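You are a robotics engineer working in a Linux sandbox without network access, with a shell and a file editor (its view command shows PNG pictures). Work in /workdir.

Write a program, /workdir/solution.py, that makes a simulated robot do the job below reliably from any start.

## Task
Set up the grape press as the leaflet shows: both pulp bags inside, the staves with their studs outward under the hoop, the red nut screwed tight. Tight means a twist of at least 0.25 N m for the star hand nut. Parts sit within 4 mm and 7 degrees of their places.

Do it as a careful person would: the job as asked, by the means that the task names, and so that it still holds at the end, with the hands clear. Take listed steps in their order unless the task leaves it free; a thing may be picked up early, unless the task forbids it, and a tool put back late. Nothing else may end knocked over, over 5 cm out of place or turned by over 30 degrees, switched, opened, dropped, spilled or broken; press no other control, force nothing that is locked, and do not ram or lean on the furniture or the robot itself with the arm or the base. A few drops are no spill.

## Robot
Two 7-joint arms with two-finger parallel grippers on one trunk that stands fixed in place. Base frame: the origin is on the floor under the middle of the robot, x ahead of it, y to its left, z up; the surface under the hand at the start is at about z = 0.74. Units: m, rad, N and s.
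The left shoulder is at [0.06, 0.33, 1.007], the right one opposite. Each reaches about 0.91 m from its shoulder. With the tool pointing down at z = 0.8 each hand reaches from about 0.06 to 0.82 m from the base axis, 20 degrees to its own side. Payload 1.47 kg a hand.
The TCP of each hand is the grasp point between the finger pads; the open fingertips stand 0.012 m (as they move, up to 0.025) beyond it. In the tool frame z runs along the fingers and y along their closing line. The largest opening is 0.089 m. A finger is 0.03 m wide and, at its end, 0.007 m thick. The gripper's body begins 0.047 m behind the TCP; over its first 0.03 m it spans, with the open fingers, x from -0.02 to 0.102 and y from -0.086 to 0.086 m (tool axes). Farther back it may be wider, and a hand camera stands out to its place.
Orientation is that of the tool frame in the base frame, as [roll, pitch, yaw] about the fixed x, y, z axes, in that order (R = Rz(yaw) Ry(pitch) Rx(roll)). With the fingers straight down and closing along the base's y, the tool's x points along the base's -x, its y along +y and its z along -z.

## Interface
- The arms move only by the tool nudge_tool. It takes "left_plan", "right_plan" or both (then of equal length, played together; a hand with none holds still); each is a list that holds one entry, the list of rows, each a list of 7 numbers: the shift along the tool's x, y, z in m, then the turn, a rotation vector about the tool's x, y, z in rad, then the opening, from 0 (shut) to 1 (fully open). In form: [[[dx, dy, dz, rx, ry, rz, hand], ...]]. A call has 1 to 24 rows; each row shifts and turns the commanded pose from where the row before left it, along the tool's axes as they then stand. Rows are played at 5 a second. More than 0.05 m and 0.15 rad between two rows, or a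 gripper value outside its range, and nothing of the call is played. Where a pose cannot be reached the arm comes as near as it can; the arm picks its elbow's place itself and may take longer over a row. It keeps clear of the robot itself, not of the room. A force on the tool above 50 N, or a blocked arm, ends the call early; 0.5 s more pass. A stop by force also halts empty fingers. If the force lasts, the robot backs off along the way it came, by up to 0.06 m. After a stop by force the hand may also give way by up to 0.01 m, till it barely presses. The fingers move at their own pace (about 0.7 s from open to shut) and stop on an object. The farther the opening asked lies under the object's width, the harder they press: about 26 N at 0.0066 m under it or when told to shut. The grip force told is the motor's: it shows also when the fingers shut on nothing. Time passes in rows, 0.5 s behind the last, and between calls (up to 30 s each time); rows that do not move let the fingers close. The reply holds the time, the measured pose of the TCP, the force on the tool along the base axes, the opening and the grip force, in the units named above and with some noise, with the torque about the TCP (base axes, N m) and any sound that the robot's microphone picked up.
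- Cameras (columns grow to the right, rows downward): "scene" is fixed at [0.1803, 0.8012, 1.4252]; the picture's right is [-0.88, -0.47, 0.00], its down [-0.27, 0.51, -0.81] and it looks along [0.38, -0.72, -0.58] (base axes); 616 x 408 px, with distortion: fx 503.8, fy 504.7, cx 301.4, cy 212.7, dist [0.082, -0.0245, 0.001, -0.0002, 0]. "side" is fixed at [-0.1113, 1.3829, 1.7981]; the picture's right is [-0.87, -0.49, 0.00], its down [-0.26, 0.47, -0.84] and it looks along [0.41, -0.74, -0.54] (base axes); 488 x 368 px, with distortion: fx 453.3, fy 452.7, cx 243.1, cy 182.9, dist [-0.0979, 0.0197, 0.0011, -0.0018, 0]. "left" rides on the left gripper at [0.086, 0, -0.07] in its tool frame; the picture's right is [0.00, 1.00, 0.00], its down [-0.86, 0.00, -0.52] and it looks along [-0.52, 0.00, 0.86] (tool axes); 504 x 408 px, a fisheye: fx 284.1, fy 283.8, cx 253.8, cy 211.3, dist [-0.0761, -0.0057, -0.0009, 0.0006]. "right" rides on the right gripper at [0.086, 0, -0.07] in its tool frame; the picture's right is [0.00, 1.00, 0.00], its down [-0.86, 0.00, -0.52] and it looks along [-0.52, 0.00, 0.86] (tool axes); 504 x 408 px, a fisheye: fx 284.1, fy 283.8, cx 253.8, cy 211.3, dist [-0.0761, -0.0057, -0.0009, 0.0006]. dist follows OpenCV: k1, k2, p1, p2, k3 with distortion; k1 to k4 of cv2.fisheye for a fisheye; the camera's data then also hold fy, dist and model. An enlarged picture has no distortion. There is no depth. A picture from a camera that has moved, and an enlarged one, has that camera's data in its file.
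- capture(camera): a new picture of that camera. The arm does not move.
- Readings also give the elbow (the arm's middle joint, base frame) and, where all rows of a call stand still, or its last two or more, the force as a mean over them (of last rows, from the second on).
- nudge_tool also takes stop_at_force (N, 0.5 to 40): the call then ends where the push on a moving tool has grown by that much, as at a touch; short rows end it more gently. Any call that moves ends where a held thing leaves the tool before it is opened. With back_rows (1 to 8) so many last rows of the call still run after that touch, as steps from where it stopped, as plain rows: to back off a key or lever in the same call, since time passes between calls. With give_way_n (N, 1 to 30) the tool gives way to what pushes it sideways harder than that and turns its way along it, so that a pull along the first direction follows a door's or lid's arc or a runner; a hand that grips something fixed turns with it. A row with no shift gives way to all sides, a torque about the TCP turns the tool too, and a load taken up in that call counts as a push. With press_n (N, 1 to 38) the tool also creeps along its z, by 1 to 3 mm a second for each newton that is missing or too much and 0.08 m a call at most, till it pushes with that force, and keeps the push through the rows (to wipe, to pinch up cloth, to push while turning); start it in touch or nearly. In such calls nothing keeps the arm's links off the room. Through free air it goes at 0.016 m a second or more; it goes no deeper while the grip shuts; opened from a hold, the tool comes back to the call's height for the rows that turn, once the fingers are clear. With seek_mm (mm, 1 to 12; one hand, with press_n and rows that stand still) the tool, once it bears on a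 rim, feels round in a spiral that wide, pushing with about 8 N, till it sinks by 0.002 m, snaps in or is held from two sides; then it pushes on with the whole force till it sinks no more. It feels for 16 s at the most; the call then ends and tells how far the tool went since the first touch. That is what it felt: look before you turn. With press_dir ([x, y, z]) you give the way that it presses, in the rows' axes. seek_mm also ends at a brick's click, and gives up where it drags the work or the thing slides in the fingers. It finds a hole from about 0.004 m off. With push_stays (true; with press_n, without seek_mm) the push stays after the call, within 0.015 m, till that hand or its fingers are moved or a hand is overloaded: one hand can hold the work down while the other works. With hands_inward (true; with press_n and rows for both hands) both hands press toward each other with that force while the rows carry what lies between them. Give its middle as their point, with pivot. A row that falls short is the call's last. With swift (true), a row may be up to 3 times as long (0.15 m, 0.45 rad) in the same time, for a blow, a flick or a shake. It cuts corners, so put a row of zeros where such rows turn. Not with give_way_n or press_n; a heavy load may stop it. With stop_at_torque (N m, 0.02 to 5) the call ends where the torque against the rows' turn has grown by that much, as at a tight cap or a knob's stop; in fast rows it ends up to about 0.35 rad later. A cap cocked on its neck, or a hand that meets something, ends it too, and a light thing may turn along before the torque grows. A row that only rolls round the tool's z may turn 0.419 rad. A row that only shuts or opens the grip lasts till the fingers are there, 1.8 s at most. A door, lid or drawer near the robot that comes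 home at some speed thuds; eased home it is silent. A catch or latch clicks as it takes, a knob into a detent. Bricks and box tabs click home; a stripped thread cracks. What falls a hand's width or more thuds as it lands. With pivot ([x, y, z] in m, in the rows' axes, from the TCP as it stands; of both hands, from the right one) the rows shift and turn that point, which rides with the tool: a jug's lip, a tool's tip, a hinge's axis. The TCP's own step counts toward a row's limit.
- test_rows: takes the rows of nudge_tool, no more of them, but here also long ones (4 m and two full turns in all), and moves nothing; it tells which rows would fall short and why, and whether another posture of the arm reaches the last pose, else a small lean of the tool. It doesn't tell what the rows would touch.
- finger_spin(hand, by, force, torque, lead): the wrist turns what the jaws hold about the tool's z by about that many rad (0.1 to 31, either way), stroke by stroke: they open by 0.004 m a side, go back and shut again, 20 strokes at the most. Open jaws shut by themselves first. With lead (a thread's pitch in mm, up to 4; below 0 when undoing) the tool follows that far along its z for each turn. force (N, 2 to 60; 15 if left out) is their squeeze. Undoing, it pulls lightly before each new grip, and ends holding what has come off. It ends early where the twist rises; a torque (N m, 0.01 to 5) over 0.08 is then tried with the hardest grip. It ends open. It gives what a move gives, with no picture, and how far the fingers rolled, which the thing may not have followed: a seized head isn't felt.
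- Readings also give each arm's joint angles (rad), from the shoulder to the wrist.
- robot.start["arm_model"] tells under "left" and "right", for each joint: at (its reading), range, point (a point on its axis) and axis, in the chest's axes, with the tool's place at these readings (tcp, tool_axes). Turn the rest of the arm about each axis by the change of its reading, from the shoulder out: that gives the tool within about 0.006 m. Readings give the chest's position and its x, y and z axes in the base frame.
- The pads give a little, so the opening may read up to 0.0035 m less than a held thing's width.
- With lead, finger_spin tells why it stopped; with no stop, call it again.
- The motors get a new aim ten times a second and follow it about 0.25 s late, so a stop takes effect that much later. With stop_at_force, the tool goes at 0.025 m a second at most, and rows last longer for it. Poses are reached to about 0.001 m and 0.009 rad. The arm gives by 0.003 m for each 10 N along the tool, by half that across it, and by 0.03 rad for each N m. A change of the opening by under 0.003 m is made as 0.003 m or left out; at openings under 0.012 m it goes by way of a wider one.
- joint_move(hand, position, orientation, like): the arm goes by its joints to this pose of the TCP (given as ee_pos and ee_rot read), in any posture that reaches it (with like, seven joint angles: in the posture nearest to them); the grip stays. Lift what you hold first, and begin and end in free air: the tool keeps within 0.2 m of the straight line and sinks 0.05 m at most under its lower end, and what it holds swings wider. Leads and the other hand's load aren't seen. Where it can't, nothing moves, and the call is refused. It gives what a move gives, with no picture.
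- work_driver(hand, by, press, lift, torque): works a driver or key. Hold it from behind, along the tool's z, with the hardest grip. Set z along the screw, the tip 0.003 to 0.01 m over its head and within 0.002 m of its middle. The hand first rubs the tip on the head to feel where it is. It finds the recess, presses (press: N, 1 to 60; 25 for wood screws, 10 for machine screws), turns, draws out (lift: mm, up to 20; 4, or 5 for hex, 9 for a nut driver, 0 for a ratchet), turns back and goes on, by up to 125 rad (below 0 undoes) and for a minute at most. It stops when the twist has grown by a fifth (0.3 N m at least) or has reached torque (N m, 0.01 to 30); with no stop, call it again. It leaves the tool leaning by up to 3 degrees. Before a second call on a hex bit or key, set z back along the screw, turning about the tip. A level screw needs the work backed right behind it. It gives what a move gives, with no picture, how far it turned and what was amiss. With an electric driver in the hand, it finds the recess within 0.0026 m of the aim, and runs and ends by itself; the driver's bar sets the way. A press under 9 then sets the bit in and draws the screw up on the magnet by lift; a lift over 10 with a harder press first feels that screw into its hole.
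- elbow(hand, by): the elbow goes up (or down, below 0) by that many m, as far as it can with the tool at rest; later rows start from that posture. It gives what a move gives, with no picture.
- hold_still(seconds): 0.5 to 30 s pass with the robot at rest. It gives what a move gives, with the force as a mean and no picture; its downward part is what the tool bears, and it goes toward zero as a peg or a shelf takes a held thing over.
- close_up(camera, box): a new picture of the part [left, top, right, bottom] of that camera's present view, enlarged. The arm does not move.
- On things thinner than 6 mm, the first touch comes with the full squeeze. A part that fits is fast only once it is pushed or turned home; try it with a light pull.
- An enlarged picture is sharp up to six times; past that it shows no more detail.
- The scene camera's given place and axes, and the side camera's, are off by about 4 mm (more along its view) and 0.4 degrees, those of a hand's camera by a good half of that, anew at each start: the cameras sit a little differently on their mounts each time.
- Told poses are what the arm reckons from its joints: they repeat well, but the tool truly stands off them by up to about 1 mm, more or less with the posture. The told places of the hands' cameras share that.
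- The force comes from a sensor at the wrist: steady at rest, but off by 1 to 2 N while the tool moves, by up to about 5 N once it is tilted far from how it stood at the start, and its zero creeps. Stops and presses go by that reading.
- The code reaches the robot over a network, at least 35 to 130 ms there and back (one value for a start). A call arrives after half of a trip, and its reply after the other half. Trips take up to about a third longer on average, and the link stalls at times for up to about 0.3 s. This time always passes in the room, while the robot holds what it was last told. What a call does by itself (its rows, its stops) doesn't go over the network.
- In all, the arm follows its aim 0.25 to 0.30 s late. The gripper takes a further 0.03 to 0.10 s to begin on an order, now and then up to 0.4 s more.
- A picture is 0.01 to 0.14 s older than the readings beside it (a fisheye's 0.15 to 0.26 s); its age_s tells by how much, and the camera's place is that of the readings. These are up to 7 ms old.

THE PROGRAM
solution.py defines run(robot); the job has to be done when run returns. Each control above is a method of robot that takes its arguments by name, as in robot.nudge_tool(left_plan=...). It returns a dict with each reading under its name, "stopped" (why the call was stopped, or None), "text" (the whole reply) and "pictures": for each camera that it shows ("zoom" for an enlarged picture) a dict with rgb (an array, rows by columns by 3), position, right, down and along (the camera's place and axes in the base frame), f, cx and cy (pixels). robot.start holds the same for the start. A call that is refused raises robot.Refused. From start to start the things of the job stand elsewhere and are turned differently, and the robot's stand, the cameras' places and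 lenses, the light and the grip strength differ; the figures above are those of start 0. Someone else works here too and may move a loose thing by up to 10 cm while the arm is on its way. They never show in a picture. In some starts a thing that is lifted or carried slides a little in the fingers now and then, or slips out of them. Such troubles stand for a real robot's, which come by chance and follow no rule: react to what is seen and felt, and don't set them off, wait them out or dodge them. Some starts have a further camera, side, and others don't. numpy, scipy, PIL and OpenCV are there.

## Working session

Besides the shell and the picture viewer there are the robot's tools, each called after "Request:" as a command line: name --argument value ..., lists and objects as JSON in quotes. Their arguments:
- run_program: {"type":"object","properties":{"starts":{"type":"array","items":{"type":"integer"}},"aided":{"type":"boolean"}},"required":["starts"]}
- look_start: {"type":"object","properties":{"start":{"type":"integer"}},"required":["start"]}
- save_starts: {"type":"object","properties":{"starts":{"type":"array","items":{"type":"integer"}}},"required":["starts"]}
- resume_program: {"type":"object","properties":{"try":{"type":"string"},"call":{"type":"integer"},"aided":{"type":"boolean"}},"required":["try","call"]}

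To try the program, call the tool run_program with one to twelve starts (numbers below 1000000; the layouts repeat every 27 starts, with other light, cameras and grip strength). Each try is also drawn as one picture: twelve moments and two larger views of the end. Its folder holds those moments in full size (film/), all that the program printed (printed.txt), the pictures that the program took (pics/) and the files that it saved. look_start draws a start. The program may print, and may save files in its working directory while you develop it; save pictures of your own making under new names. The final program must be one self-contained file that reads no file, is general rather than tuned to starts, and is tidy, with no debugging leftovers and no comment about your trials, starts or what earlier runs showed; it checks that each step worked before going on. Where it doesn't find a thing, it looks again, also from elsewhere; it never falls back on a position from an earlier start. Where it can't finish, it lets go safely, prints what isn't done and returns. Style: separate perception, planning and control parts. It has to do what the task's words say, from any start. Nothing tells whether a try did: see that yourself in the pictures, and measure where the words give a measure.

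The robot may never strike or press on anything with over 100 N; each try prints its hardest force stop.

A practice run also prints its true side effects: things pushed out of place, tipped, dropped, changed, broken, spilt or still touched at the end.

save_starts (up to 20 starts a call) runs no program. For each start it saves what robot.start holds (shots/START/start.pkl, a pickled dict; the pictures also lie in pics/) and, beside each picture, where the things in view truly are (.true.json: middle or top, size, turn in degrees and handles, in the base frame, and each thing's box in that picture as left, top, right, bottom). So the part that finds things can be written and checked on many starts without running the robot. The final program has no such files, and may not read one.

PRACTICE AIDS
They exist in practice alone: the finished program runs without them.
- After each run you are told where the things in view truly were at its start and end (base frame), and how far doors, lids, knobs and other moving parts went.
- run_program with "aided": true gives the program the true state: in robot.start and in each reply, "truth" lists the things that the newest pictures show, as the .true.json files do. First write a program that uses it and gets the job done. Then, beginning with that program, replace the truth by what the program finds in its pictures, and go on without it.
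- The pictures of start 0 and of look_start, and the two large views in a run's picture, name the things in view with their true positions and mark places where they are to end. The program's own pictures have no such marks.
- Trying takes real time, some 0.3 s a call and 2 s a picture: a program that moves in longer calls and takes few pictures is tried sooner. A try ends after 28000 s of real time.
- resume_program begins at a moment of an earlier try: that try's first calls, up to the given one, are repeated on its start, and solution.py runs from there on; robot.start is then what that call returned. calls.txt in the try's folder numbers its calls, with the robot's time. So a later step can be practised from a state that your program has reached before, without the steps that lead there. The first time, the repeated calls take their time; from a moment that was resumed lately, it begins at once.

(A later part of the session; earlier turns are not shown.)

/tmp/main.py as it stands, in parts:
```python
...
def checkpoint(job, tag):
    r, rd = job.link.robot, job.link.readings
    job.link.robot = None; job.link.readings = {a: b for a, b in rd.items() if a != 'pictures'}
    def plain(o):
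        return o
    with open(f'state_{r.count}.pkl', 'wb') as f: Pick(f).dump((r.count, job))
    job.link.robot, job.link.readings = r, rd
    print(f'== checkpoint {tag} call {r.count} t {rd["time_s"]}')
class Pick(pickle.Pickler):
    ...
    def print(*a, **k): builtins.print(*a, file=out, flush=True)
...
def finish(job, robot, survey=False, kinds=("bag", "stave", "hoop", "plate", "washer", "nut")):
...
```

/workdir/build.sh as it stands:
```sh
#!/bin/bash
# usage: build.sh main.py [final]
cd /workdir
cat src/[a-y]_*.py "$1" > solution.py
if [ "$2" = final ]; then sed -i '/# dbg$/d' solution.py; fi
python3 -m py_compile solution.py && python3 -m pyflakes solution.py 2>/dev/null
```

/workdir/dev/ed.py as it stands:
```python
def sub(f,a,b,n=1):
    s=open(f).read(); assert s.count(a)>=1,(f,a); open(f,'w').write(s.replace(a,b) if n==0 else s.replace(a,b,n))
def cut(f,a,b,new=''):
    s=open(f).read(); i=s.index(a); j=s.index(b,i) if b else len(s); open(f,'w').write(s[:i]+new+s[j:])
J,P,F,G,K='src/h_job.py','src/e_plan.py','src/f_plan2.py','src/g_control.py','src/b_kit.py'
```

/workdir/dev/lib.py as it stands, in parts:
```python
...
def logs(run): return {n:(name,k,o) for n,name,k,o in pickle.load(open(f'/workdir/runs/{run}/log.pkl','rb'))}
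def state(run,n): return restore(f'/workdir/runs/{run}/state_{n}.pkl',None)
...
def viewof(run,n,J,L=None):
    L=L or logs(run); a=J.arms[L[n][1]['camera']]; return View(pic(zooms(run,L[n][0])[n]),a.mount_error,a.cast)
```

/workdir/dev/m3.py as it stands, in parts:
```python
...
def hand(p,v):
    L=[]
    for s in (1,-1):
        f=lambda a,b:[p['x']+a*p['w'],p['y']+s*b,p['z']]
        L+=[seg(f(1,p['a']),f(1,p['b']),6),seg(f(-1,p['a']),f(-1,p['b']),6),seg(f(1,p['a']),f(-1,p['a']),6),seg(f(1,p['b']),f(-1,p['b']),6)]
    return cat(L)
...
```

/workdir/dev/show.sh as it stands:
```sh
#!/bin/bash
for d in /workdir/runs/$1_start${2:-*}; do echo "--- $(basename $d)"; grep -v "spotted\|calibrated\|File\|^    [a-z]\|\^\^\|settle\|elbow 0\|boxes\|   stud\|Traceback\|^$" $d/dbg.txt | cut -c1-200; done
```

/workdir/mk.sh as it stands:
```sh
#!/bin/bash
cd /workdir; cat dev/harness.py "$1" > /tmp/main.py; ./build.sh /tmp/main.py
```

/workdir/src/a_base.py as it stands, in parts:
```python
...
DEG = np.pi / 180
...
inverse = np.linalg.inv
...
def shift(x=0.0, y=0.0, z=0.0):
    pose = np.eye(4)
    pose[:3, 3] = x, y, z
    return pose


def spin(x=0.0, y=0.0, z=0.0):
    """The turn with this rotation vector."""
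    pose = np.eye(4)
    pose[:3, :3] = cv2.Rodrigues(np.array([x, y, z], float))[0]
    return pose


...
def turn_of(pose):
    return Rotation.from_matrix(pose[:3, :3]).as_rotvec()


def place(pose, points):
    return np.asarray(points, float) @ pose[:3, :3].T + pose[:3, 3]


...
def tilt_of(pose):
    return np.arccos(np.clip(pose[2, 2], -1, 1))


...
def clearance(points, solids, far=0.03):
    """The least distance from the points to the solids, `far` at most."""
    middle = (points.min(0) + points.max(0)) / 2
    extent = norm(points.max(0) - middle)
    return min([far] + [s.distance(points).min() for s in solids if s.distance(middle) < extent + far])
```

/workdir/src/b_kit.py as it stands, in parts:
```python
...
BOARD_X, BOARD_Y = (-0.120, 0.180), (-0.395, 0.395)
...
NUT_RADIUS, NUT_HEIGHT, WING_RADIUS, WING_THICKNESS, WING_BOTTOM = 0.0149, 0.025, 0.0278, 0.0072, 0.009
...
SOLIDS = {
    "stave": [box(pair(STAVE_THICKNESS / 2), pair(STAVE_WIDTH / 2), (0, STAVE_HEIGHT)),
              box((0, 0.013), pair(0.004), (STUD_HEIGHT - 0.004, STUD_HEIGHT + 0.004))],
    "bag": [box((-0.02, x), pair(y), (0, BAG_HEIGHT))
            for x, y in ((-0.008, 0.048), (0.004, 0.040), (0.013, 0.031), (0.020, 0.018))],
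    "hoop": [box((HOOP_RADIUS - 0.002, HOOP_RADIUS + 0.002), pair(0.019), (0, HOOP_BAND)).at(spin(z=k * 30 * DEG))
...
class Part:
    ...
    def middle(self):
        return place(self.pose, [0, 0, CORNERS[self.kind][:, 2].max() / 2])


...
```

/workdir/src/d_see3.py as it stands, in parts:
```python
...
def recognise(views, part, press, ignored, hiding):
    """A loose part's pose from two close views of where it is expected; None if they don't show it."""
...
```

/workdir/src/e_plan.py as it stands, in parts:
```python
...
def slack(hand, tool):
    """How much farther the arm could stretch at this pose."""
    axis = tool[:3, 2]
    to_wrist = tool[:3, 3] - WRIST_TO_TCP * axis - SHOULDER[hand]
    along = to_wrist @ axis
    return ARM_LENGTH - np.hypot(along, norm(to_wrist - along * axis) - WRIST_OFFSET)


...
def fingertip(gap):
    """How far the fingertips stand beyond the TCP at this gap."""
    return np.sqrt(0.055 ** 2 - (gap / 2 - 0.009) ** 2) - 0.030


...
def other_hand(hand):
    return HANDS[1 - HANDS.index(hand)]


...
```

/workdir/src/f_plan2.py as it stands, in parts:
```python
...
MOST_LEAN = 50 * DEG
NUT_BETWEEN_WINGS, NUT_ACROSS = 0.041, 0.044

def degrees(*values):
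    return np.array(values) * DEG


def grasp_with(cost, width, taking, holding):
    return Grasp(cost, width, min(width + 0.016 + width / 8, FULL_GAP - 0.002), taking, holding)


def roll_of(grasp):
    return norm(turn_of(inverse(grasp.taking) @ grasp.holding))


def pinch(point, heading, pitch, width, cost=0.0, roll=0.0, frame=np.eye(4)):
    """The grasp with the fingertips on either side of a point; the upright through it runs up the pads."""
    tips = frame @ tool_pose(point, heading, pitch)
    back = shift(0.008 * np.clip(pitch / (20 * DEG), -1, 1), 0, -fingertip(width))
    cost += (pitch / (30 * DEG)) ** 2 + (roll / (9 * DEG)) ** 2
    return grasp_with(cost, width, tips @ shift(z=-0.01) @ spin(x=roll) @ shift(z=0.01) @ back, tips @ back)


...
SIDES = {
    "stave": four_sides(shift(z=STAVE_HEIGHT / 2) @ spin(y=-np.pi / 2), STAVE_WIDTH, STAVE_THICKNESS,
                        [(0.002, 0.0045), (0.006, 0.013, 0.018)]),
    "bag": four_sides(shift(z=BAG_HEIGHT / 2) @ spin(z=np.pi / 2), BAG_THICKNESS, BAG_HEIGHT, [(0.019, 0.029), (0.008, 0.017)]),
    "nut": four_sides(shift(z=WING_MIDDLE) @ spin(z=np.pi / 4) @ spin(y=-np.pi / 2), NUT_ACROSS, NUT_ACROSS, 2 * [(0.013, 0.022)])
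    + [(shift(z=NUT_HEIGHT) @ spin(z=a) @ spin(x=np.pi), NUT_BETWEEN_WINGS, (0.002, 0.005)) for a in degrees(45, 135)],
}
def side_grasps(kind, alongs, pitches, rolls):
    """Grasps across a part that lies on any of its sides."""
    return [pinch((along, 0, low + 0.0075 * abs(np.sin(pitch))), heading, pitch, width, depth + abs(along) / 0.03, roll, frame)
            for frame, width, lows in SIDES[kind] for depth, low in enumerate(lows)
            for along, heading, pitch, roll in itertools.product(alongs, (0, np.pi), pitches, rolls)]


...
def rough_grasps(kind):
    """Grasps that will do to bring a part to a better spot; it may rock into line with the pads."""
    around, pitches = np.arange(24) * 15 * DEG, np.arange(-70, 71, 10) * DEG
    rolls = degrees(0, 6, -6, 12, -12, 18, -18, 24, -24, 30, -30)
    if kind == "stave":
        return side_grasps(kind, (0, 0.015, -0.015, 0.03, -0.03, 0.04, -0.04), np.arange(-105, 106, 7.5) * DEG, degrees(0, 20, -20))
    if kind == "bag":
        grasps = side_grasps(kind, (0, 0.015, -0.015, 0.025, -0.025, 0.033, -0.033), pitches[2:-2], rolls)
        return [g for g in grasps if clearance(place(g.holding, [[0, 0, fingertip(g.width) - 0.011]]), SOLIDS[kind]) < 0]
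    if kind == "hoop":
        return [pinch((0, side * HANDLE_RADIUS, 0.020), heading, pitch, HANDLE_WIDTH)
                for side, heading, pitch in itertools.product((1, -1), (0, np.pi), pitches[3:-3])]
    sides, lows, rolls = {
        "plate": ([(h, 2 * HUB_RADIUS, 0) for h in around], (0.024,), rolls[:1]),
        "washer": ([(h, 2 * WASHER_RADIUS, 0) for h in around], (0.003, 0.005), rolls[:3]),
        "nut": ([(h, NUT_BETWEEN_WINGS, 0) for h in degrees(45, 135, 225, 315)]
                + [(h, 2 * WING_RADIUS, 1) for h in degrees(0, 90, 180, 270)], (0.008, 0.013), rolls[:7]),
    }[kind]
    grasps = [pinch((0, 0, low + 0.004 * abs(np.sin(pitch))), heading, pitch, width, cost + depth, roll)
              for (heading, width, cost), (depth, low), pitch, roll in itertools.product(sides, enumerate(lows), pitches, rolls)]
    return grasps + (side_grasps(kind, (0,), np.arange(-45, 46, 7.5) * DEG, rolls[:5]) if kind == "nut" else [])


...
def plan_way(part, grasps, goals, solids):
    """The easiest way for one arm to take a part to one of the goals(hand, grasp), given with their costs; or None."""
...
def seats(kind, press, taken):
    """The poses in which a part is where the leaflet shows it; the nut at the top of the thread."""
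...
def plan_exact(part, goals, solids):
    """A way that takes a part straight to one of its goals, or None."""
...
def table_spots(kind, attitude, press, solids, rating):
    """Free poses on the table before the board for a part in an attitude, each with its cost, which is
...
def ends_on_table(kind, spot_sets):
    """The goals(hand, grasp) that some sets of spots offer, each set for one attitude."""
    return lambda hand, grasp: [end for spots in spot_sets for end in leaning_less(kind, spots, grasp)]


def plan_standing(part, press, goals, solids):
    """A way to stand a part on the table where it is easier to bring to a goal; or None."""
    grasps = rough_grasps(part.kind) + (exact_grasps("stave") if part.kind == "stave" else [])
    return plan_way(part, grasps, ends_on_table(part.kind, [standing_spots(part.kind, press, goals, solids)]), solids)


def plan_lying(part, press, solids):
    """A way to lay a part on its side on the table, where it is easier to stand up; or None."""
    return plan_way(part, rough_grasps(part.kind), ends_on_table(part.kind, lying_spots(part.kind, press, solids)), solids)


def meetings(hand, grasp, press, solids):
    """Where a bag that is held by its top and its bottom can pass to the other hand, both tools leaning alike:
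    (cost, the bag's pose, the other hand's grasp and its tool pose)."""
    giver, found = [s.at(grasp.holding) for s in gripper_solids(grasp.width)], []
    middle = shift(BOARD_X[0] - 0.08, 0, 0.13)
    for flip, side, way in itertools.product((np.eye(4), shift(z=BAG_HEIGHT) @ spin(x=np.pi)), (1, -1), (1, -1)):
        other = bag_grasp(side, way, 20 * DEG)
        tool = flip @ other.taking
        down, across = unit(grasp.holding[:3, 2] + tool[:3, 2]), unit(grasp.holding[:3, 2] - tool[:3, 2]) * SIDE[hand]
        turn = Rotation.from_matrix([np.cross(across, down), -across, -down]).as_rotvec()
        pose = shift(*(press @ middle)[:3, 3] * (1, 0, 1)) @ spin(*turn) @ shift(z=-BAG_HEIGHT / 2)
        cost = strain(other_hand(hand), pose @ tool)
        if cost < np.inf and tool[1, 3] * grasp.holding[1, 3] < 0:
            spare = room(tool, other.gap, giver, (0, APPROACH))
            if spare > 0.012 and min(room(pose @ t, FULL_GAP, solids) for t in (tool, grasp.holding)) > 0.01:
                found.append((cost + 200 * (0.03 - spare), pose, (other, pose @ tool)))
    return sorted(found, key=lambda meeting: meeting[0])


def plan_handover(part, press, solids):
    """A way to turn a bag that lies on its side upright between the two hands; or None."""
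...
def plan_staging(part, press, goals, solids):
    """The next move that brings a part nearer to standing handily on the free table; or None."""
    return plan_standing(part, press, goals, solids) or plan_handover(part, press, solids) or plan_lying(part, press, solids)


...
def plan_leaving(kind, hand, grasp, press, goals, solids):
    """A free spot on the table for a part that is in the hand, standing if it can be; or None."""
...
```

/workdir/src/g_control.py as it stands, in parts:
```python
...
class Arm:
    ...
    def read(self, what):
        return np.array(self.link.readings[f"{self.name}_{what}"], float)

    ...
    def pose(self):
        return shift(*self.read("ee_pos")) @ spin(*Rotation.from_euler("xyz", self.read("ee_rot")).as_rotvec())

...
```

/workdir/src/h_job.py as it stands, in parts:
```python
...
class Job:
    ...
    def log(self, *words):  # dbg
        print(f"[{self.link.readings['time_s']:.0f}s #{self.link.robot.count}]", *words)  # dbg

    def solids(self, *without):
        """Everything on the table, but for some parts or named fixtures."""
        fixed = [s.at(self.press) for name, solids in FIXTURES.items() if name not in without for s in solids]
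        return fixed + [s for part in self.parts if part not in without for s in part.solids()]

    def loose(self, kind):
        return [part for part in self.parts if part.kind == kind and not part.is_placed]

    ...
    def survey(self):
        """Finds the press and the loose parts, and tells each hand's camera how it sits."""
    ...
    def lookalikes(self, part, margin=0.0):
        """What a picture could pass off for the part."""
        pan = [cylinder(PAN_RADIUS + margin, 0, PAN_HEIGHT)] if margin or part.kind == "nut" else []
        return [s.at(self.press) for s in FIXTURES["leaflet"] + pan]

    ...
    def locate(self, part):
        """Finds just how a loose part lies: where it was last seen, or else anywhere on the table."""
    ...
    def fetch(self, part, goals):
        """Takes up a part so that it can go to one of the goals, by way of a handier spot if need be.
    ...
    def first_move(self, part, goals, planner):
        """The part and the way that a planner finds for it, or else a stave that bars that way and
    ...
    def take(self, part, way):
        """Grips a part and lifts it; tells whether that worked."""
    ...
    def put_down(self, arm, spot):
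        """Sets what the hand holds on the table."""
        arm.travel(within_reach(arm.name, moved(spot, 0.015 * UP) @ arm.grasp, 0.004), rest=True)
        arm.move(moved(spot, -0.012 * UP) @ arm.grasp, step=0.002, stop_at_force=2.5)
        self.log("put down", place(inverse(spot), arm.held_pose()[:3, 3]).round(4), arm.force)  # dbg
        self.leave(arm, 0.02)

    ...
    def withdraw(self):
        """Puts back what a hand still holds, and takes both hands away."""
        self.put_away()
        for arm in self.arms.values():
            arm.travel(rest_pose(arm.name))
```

View /workdir/v/a.png

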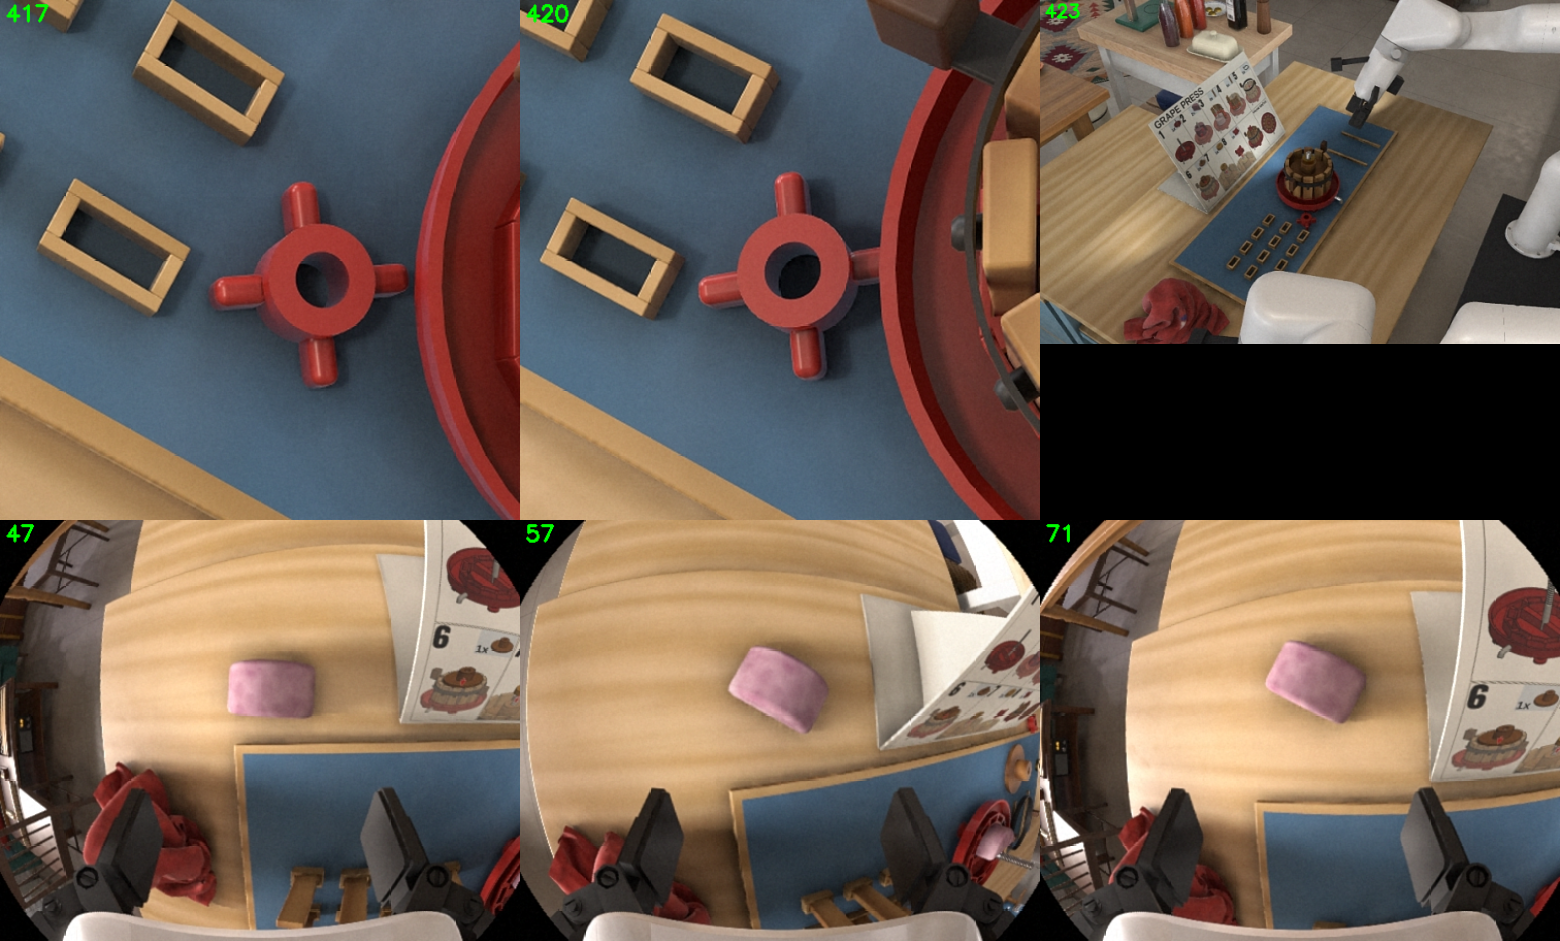

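```bash
cd /workdir; cat dev/t22.py | head -30; python3 - <<'E'
exec(open('dev/ed.py').read())
sub(F,'FULL_GAP - 0.002), taking','FULL_GAP), taking')
sub(F,'''        grasps = side_grasps(kind, (0, 0.015, -0.015, 0.025, -0.025, 0.033, -0.033), pitches[2:-2], rolls)
        return [g for g in grasps if clearance(place(g.holding, [[0, 0, fingertip(g.width) - 0.011]]), SOLIDS[kind]) < 0]
''','''        grasps = side_grasps(kind, (0, 0.015, -0.015, 0.025, -0.025, 0.033, -0.033), pitches[2:-2], rolls[:7])
        return [g for g in grasps if clearance(place(g.holding, [[0, 0, fingertip(g.width) - 0.011]]), SOLIDS[kind]) < 0] + [
            pinch((0, 0, 0.0138 + 0.0075 * abs(np.sin(pitch))), heading, pitch, BAG_OVER_ROUND, 8, 0, SIDES[kind][BAG_FLAT_DOWN][0])
            for heading, pitch in itertools.product(degrees(90, 270), np.arange(-48, 49, 4) * DEG)]
''')
sub(F,'NUT_BETWEEN_WINGS, NUT_ACROSS = 0.041, 0.044','NUT_BETWEEN_WINGS, NUT_ACROSS, BAG_OVER_ROUND = 0.041, 0.044, 0.084\nBAG_FLAT_DOWN = 1')
E
cat > dev/t31.py <<'E'
exec(open('/workdir/dev/lib.py').read())
import time
for k,(f,w,l) in enumerate(SIDES['bag']): print(k,f[:3,2].round(2),f[:3,3].round(3),w)
J=state('033_start121',24); L=logs('033_start121')
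bag=max(J.loose('bag'),key=lambda b:b.pose[0,3]); vs=[viewof('033_start121',n,J,L) for n in (48,50)]
bag.pose=recognise(vs,bag,J.press,J.lookalikes(bag),J.solids(bag,'table','board')); print(bag.middle())
t=time.time(); way=plan_staging(bag,J.press,seats('bag',J.press,[]),J.solids(bag)); print(time.time()-t)
if way:
    tool=bag.pose@way.grasp.taking
    print(way.cost,way.hand,way.grasp.width,way.grasp.gap,tool[:3,3],np.arccos(-tool[2,2])/DEG,slack(way.hand,tool),way.goal[:3,3],tilt_of(way.goal)/DEG,way.taker is not None)
E
python3 dev/t31.py
```

```text
from t8 import *
for l in [int(a) for a in sys.argv[1:]]:
    press=press_of(l); rack=[Part('stave',press@shift(x,y,0)@spin(z=np.pi)) for x in RACK_X for y in RACK_Y]
    T=[t for t in truth(l)['things'] if 'bag' in t['name']]; B=[b for b,_ in bags_of(l)]
    for b,t in zip(B,T):
        if t['tilt']>45: b.pose=shift(*t['centre'])@spin(z=(t['yaw']+90)*DEG)@spin(y=(90 if l==5 else -90)*DEG)@shift(z=-.0275)
    job=object.__new__(Job); job.press=press; job.parts=rack+B; job.clutter=[]; G=seats('bag',press,[])
    for b,t in zip(B,T):
        r=[]; t0=time.time()
        for k in range(5):
            w=plan_exact(b,G,job.solids(b))
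            if w: r.append('E'); break
            w=job.first_move(b,G,plan_staging) or job.first_move(b,G,plan_push)
            if not w: r.append('NONE'); break
            p,w=w
            if w.track: r.append(f'PUSH cost {w.cost:.1f} {w.track[0][:3,3].round(3)} {w.track[-1][:3,3].round(3)} lean {np.arccos(-w.track[0][2,2])/DEG:.0f} turn {(turn_of(w.goal@inverse(p.pose))/DEG).round()}')
            else: r.append(p.kind+' '+desc(w,p)+f' gap{w.grasp.gap*1000:.0f} tilt{tilt_of(w.goal)/DEG:.0f}')
            p.pose=w.goal
            if w.taker: r.append(f'TAKER lean{np.arccos(-w.taker[1][2,2])/DEG:.0f} tw{twist_of(other_hand(w.hand),w.taker[1])/DEG:.0f}'); b.pose=plan_leaving('bag',other_hand(w.hand),w.taker[0],press,G,job.solids(b))
        print(l,t['tilt'],round(time.time()-t0),' | '.join(r))
0 [0. 0. 1.] [0. 0. 0.] 0.04
1 [ 1. -0.  0.] [-0.02   0.     0.028] 0.055
2 [ 0. -0. -1.] [-0.     0.     0.055] 0.04
3 [-1.  0. -0.] [ 0.02  -0.     0.028] 0.055
   recognise bag [0.9229 0.2847 0.759 ] yaw -89.9 tilt 89.6 mis 0.45
[0.89583787 0.28742031 0.759221  ]
3.381896734237671
16.520145133749278 left 0.084 0.089 [0.89056578 0.28684893 0.77390686] 47.70065820662912 0.038600527108937244 [ 0.46791811 -0.00919284  0.7395    ] 0.0 False
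```

```bash
cd /workdir; python3 - <<'E'
exec(open('dev/ed.py').read())
sub(F,'''    + [(shift(z=NUT_HEIGHT) @ spin(z=a) @ spin(x=np.pi), NUT_BETWEEN_WINGS, (0.002, 0.005)) for a in degrees(45, 135)],''',
'''    + [(shift(z=NUT_HEIGHT) @ spin(z=k * np.pi / 4) @ spin(x=np.pi), (2 * WING_RADIUS, NUT_BETWEEN_WINGS)[k % 2], (0.002, 0.005))
       for k in range(4)],''')
sub(F,'''def meetings(''','''def plan_clearing(part, press, solids):
    """A way to bring a part from the board to the free table just as it lies; or None."""
    if place(inverse(press), part.middle())[0] < BOARD_X[0] - 0.01:
        return None
    spots = table_spots(part.kind, spin(*turn_of(part.pose)), press, solids, lambda there: 0.0)
    return plan_way(part, rough_grasps(part.kind), ends_on_table(part.kind, [spots]), solids)


def meetings(''')
sub(F,'''    return plan_standing(part, press, goals, solids) or plan_handover(part, press, solids) or plan_lying(part, press, solids)
''','''    return (plan_standing(part, press, goals, solids) or plan_handover(part, press, solids)
            or plan_lying(part, press, solids) or plan_clearing(part, press, solids))
''')
E
cat > dev/t32.py <<'E'
exec(open('/workdir/dev/lib.py').read())
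import time
def chain(job,b,G,n=5):
    r=[]; t0=time.time()
    for k in range(n):
        w=plan_exact(b,G,job.solids(b))
        if w: r.append('E'); break
        w=job.first_move(b,G,plan_staging) or job.first_move(b,G,plan_push)
        if not w: r.append('NONE'); break
        p,w=w; tool=p.pose@w.grasp.taking
        if w.track: r.append(f'PUSH c{w.cost:.1f}')
        else: r.append(f'{p.kind} {w.hand[0]} c{w.cost:.1f} w{w.grasp.width*1000:.0f} g{w.grasp.gap*1000:.0f} lean{np.arccos(min(1,-tool[2,2]))/DEG:.0f}>{np.arccos(min(1,-(w.goal@w.grasp.holding)[2,2]))/DEG:.0f} roll{roll_of(w.grasp)/DEG:.0f} tilt{tilt_of(w.goal)/DEG:.0f}')
        p.pose=w.goal
        if w.taker: r.append('TAKER'); b.pose=plan_leaving('bag',other_hand(w.hand),w.taker[0],job.press,G,job.solids(b))
    return f'{time.time()-t0:.0f}s '+' | '.join(r)
if __name__=='__main__':
    J=state('033_start89',420); nut,=J.loose('nut'); print(chain(J,nut,seats('nut',J.press,[])))
    J=state('032_start104',136); w,=J.loose('washer'); print(chain(J,w,seats('washer',J.press,[])))
E
python3 dev/t32.py
```

```text
26s nut r c2.8 w56 g79 lean16>14 roll6 tilt178 | nut r c7.7 w41 g62 lean37>42 roll0 tilt100 | nut l c7.9 w44 g66 lean33>47 roll0 tilt20 | nut r c0.5 w41 g62 lean20>0 roll0 tilt0 | E
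226s NONE
```

```bash
cd /workdir; cat > dev/m_j.py <<'E'
def main(robot):
    job = Job(robot); job.survey(); checkpoint(job, 'survey')
    bags = job.loose('bag')
    if max(b.pose[0, 3] for b in bags) > 0.87:
        job.parts.sort(key=lambda p: -p.pose[0, 3] if p.kind == 'bag' else 0)
        return finish(job, robot, False, ('bag',))
    nut, = job.loose('nut'); G = seats('nut', job.press, [])
    job.locate(nut)
    for step in ('stand', 'side', 'down'):
        S = job.solids(nut)
        way = {'stand': lambda: plan_standing(nut, job.press, G, S), 'side': lambda: plan_lying(nut, job.press, S),
               'down': lambda: plan_way(nut, rough_grasps('nut'), ends_on_table('nut', [table_spots('nut', spin(x=np.pi), job.press, S, lambda t: 0.0)]), S)}[step]()
        job.log('STEP', step, way is not None)
        if way and job.take(nut, way): job.put_down(job.arms[way.hand], way.goal)
        job.locate(nut); checkpoint(job, step)
    job.log('RECOVER'); job.fetch(nut, G); job.withdraw(); job.locate(nut); print('ALL DONE')
E
./mk.sh dev/m_j.py
```

```text
(no output)
```

Request:
run_program --starts '[121,40,100]'

```text
start 121: the program ran to its end; ended at 199 s after 106 calls; force stops 0; side effects: none; picture: runs/034_start121/film.png
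truly, at the start (base frame, m): grape press pan middle [0.645, -0.07, 0.831], turned -90.0 degrees; grape pulp bag middle [0.896, 0.288, 0.76], turned 84.0 degrees; grape pulp bag middle [0.79, 0.066, 0.779], turned -5.0 degrees; press stave middle [0.576, 0.25, 0.799], turned -90.0 degrees; press stave middle [0.576, 0.195, 0.799], turned -90.0 degrees; press stave middle [0.576, 0.14, 0.799], turned -90.0 degrees; press stave middle [0.576, 0.085, 0.799], turned -90.0 degrees; press stave middle [0.631, 0.25, 0.799], turned -90.0 degrees; press stave middle [0.631, 0.195, 0.799], turned -90.0 degrees; press stave middle [0.631, 0.14, 0.799], turned -90.0 degrees; press stave middle [0.631, 0.085, 0.799], turned -90.0 degrees; press stave middle [0.686, 0.25, 0.799], turned -90.0 degrees; press stave middle [0.686, 0.195, 0.799], turned -90.0 degrees; press stave middle [0.686, 0.14, 0.799], turned -90.0 degrees; press stave middle [0.686, 0.085, 0.799], turned -90.0 degrees; press hoop middle [0.62, -0.31, 0.778], turned -90.0 degrees
truly, at the end (base frame, m): grape press pan middle [0.645, -0.07, 0.831], turned -90.0 degrees; grape pulp bag middle [0.684, -0.068, 0.805], turned 90.0 degrees; grape pulp bag middle [0.625, -0.07, 0.805], turned 90.0 degrees; press stave middle [0.576, 0.25, 0.799], turned -90.0 degrees; press stave middle [0.576, 0.195, 0.799], turned -90.0 degrees; press stave middle [0.576, 0.14, 0.799], turned -90.0 degrees; press stave middle [0.576, 0.085, 0.799], turned -90.0 degrees; press stave middle [0.631, 0.25, 0.799], turned -90.0 degrees; press stave middle [0.631, 0.195, 0.799], turned -90.0 degrees; press stave middle [0.631, 0.14, 0.799], turned -90.0 degrees; press stave middle [0.631, 0.085, 0.799], turned -90.0 degrees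; press stave middle [0.686, 0.25, 0.799], turned -90.0 degrees; press stave middle [0.686, 0.195, 0.799], turned -90.0 degrees; press stave middle [0.686, 0.14, 0.799], turned -90.0 degrees; press stave middle [0.686, 0.085, 0.799], turned -90.0 degrees; press hoop middle [0.62, -0.31, 0.778], turned -90.0 degrees
   elbow 0 47 10 1.8000000000000114 [-1.5 -0.2 -1.2]
ALL DONE ('bag',)

start 40: the program ran to its end; ended at 163 s after 88 calls; force stops 0; side effects: none; picture: runs/034_start40/film.png
truly, at the start (base frame, m): grape press pan middle [0.645, -0.07, 0.831], turned -90.0 degrees; grape pulp bag middle [0.896, 0.288, 0.76], turned 84.0 degrees; grape pulp bag middle [0.79, 0.066, 0.779], turned -5.0 degrees; press stave middle [0.576, 0.25, 0.799], turned -90.0 degrees; press stave middle [0.576, 0.195, 0.799], turned -90.0 degrees; press stave middle [0.576, 0.14, 0.799], turned -90.0 degrees; press stave middle [0.576, 0.085, 0.799], turned -90.0 degrees; press stave middle [0.631, 0.25, 0.799], turned -90.0 degrees; press stave middle [0.631, 0.195, 0.799], turned -90.0 degrees; press stave middle [0.631, 0.14, 0.799], turned -90.0 degrees; press stave middle [0.631, 0.085, 0.799], turned -90.0 degrees; press stave middle [0.686, 0.25, 0.799], turned -90.0 degrees; press stave middle [0.686, 0.195, 0.799], turned -90.0 degrees; press stave middle [0.686, 0.14, 0.799], turned -90.0 degrees; press stave middle [0.686, 0.085, 0.799], turned -90.0 degrees; press hoop middle [0.62, -0.31, 0.778], turned -90.0 degrees
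truly, at the end (base frame, m): grape press pan middle [0.645, -0.07, 0.831], turned -90.0 degrees; grape pulp bag middle [0.624, -0.071, 0.805], turned -89.0 degrees; grape pulp bag middle [0.684, -0.069, 0.805], turned -90.0 degrees; press stave middle [0.576, 0.25, 0.799], turned -90.0 degrees; press stave middle [0.576, 0.195, 0.799], turned -90.0 degrees; press stave middle [0.576, 0.14, 0.799], turned -90.0 degrees; press stave middle [0.576, 0.085, 0.799], turned -90.0 degrees; press stave middle [0.631, 0.25, 0.799], turned -90.0 degrees; press stave middle [0.631, 0.195, 0.799], turned -90.0 degrees; press stave middle [0.631, 0.14, 0.799], turned -90.0 degrees; press stave middle [0.631, 0.085, 0.799], turned -90.0 degrees; press stave middle [0.686, 0.25, 0.799], turned -90.0 degrees; press stave middle [0.686, 0.195, 0.799], turned -90.0 degrees; press stave middle [0.686, 0.14, 0.799], turned -90.0 degrees; press stave middle [0.686, 0.085, 0.799], turned -90.0 degrees; press hoop middle [0.62, -0.31, 0.778], turned -90.0 degrees
== checkpoint bag call 86 t 156.7
ALL DONE ('bag',)

start 100: the program ran to its end; ended at 236 s after 112 calls; force stops 0; side effects: none; picture: runs/034_start100/film.png
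truly, at the start (base frame, m): grape press pan middle [0.595, -0.02, 0.831], turned -90.0 degrees; grape pulp bag middle [0.738, 0.371, 0.779], turned 5.0 degrees; grape pulp bag middle [0.732, 0.145, 0.779], turned -90.0 degrees; press stave middle [0.526, 0.3, 0.799], turned -90.0 degrees; press stave middle [0.526, 0.245, 0.799], turned -90.0 degrees; press stave middle [0.526, 0.19, 0.799], turned -90.0 degrees; press stave middle [0.526, 0.135, 0.799], turned -90.0 degrees; press stave middle [0.581, 0.3, 0.799], turned -90.0 degrees; press stave middle [0.581, 0.245, 0.799], turned -90.0 degrees; press stave middle [0.581, 0.19, 0.799], turned -90.0 degrees; press stave middle [0.581, 0.135, 0.799], turned -90.0 degrees; press stave middle [0.636, 0.3, 0.799], turned -90.0 degrees; press stave middle [0.636, 0.245, 0.799], turned -90.0 degrees; press stave middle [0.636, 0.19, 0.799], turned -90.0 degrees; press stave middle [0.636, 0.135, 0.799], turned -90.0 degrees; press hoop middle [0.57, -0.26, 0.778], turned -90.0 degrees
truly, at the end (base frame, m): grape press pan middle [0.595, -0.02, 0.831], turned -90.0 degrees; grape pulp bag middle [0.738, 0.371, 0.779], turned 5.0 degrees; grape pulp bag middle [0.732, 0.145, 0.779], turned -90.0 degrees; press stave middle [0.526, 0.3, 0.799], turned -90.0 degrees; press stave middle [0.526, 0.245, 0.799], turned -90.0 degrees; press stave middle [0.526, 0.19, 0.799], turned -90.0 degrees; press stave middle [0.526, 0.135, 0.799], turned -90.0 degrees; press stave middle [0.581, 0.3, 0.799], turned -90.0 degrees; press stave middle [0.581, 0.245, 0.799], turned -90.0 degrees; press stave middle [0.581, 0.19, 0.799], turned -90.0 degrees; press stave middle [0.581, 0.135, 0.799], turned -90.0 degrees; press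 stave middle [0.636, 0.3, 0.799], turned -90.0 degrees; press stave middle [0.636, 0.245, 0.799], turned -90.0 degrees; press stave middle [0.636, 0.19, 0.799], turned -90.0 degrees; press stave middle [0.636, 0.135, 0.799], turned -90.0 degrees; press hoop middle [0.57, -0.26, 0.778], turned -90.0 degrees
   recognise nut [ 0.4355 -0.0196  0.7395] yaw 0.7 tilt 0.0 mis 0.56
ALL DONE
```

```bash
cd /workdir; dev/show.sh 034 | grep -v "twins\|lowered\|checkpoint" | sed 's/np.float64//g' | cut -c1-150
```

```text
--- 034_start100
   recognise nut [ 0.7243 -0.4539  0.7396] yaw 16.9 tilt 0.0 mis 0.33
[56s #32] STEP stand True
[56s #32] take nut right cost 0.3 w 0.041 0.062 roll 0 lean [0, 0] to [ 0.433 -0.02   0.74 ] 0
   again nut [-0.  1. -0.] [ 0.  -0.   0.1] mis 0.55
   grip nut 0.0408 27.6 [-0.3 -0.2  0. ]
[78s #40] put down [ 0.     -0.0003 -0.    ] [ 0.  -0.1  0. ]
[84s #44]   elsewhere nut 0.004
   recognise nut [ 0.4337 -0.0195  0.739 ] yaw -0.0 tilt 0.0 mis 0.55
[88s #47] STEP side True
[88s #47] take nut right cost 8.0 w 0.041 0.062 roll 0 lean [40, 40] to [0.439 0.029 0.759] 80
   again nut [-0.1 -0.6  0. ] [ 0. -0.  0.] mis 0.35
   grip nut 0.0449 27.6 [1.1 1.  0.5]
[114s #56] put down [-0.0017  0.0018  0.0001] [0.7 0.8 0.1]
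[129s #63]   elsewhere nut 0.005
   recognise nut [0.4377 0.0324 0.7611] yaw -150.0 tilt 89.8 mis 0.39
[132s #66] STEP down False
   recognise nut [0.4375 0.0324 0.7611] yaw -149.8 tilt 89.9 mis 0.37
[148s #71] RECOVER
   recognise nut [0.4375 0.0324 0.7616] yaw -149.9 tilt 89.9 mis 0.38
[160s #77] take nut right cost 7.1 w 0.041 0.062 roll 0 lean [50, 40] to [0.432 0.04  0.74 ] 0
   again nut [ 0.1 -0.1 -0. ] [ 0.  -0.  -0.7] mis 0.86
   grip nut 0.0449 27.7 [ 1.4  0.7 -0.3]
[184s #86] put down [-0.0002 -0.0002 -0.0009] [ 0.5  0.5 -1. ]
[197s #92]   elsewhere nut 0.005
   recognise nut [0.4327 0.041  0.7388] yaw 29.7 tilt 0.0 mis 0.53
[200s #95] take nut left cost 0.0 w 0.041 0.062 roll 0 lean [0, 0] to [ 0.605 -0.02   0.91 ] 0
   again nut [ 0.1 -0.1  0. ] [0.  0.  0.2] mis 0.5
   grip nut 0.0451 27.6 [-0.2  0.5  0.3]
[219s #102] put down [ 0.0032 -0.0011 -0.0009] [ 0.2  0.2 -0.1]
[232s #109]   elsewhere nut 0.002
   recognise nut [ 0.4355 -0.0196  0.7395] yaw 0.7 tilt 0.0 mis 0.56
ALL DONE
real 496 {'nudge_tool': 413, 'joint_move': 13, 'hold_still': 2, 'capture': 13, 'close_up': 26, 'elbow': 10}
--- 034_start121
[46s #27]   elsewhere bag 0.02
   recognise bag [0.9231 0.2847 0.7588] yaw -88.6 tilt 89.6 mis 0.62
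[49s #30] take bag left cost 16.5 w 0.084 0.089 roll 0 lean [48, 42] to [ 0.468 -0.009  0.74 ] 0
   again bag [-0.3 -0.8  0. ] [-0.  -0.  -0.2] mis 0.74
   grip bag 0.084 24.3 [0.9 0.1 0.4]
[73s #38] put down [0.0003 0.0001 0.0006] [-0.4 -0.1  0.4]
[87s #45]   elsewhere bag 0.006
   recognise bag [ 0.4693 -0.0072  0.7404] yaw -87.3 tilt 0.0 mis 0.37
[90s #48] take bag right cost 1.3 w 0.04 0.061 roll 0 lean [20, 20] to [ 0.684 -0.069  0.778] 0
   again bag [0.6 0.1 0. ] [-0.  -0.   0.2] mis 0.61
   grip bag 0.0381 25.1 [0.2 0.3 0. ]
   again bag [-0.2  1.5  0. ] [ 0.  -0.   0.4] mis 0.94
   recognise bag [0.7904 0.0664 0.7508] yaw 85.0 tilt 0.0 mis 0.26
[129s #71] take bag left cost 2.5 w 0.04 0.061 roll 0 lean [20, 20] to [ 0.468 -0.069  0.74 ] 0
   again bag [ 0.9 -0.9  0. ] [ 0.  -0.   0.1] mis 0.74
   grip bag 0.0396 24.9 [ 0.  -0.4  0.2]
[151s #79] put down [-0.0008  0.0014 -0.0004] [ 0.7  0.  -0.4]
[161s #84]   elsewhere bag 0.003
   recognise bag [ 0.4666 -0.0686  0.7403] yaw 89.8 tilt 0.0 mis 0.37
[164s #87] take bag right cost 1.1 w 0.04 0.061 roll 0 lean [16, 16] to [ 0.626 -0.069  0.778] 0
   again bag [-0.3  0.8 -0. ] [-0.  -0.   0.2] mis 0.53
   grip bag 0.0381 24.4 [0.4 0.1 0.1]
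   again bag [-0.4  0.4  0. ] [-0.   0.   0.9] mis 0.67
ALL DONE ('bag',)
real 425 {'nudge_tool': 354, 'joint_move': 12, 'hold_still': 5, 'capture': 10, 'close_up': 22, 'elbow': 14}
--- 034_start40
[46s #27]   elsewhere bag 0.021
   recognise bag [0.9229 0.2882 0.7596] yaw 78.3 tilt 89.7 mis 0.43
[49s #30] take bag left cost 16.5 w 0.084 0.089 roll 0 lean [48, 42] to [ 0.467 -0.071  0.74 ] 0
   again bag [ 0.3 -0.6 -0. ] [ 0.  -0.  -0.7] mis 1.04
   grip bag 0.0847 27.5 [0.6 0.  0.4]
[74s #38] put down [0.     0.0009 0.0016] [0.4 0.9 0. ]
[88s #45]   elsewhere bag 0.003
   recognise bag [ 0.4653 -0.0706  0.7401] yaw -123.4 tilt 0.0 mis 0.38
[95s #49] take bag left cost 1.1 w 0.04 0.061 roll 0 lean [20, 20] to [ 0.625 -0.07   0.778] 0
   again bag [0.8 0.7 0. ] [0.  0.  0.8] mis 0.58
   grip bag 0.038 27.9 [-0.1 -0.3  0.6]
   again bag [-1.3  0.3  0. ] [-0.   0.   0.7] mis 0.85
   recognise bag [0.7898 0.0668 0.751 ] yaw 85.7 tilt 0.0 mis 0.25
[130s #70] take bag left cost 1.1 w 0.04 0.061 roll 0 lean [20, 20] to [ 0.683 -0.069  0.778] 0
   again bag [-0.7  0.5  0. ] [-0.   0.   0.5] mis 0.82
   grip bag 0.0383 27.4 [ 0.7 -0.2  0.8]
   again bag [0.5 0.8 0. ] [0.  0.  1.3] mis 0.69
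ALL DONE ('bag',)
real 351 {'nudge_tool': 294, 'joint_move': 12, 'hold_still': 5, 'capture': 8, 'close_up': 19, 'elbow': 7}
```

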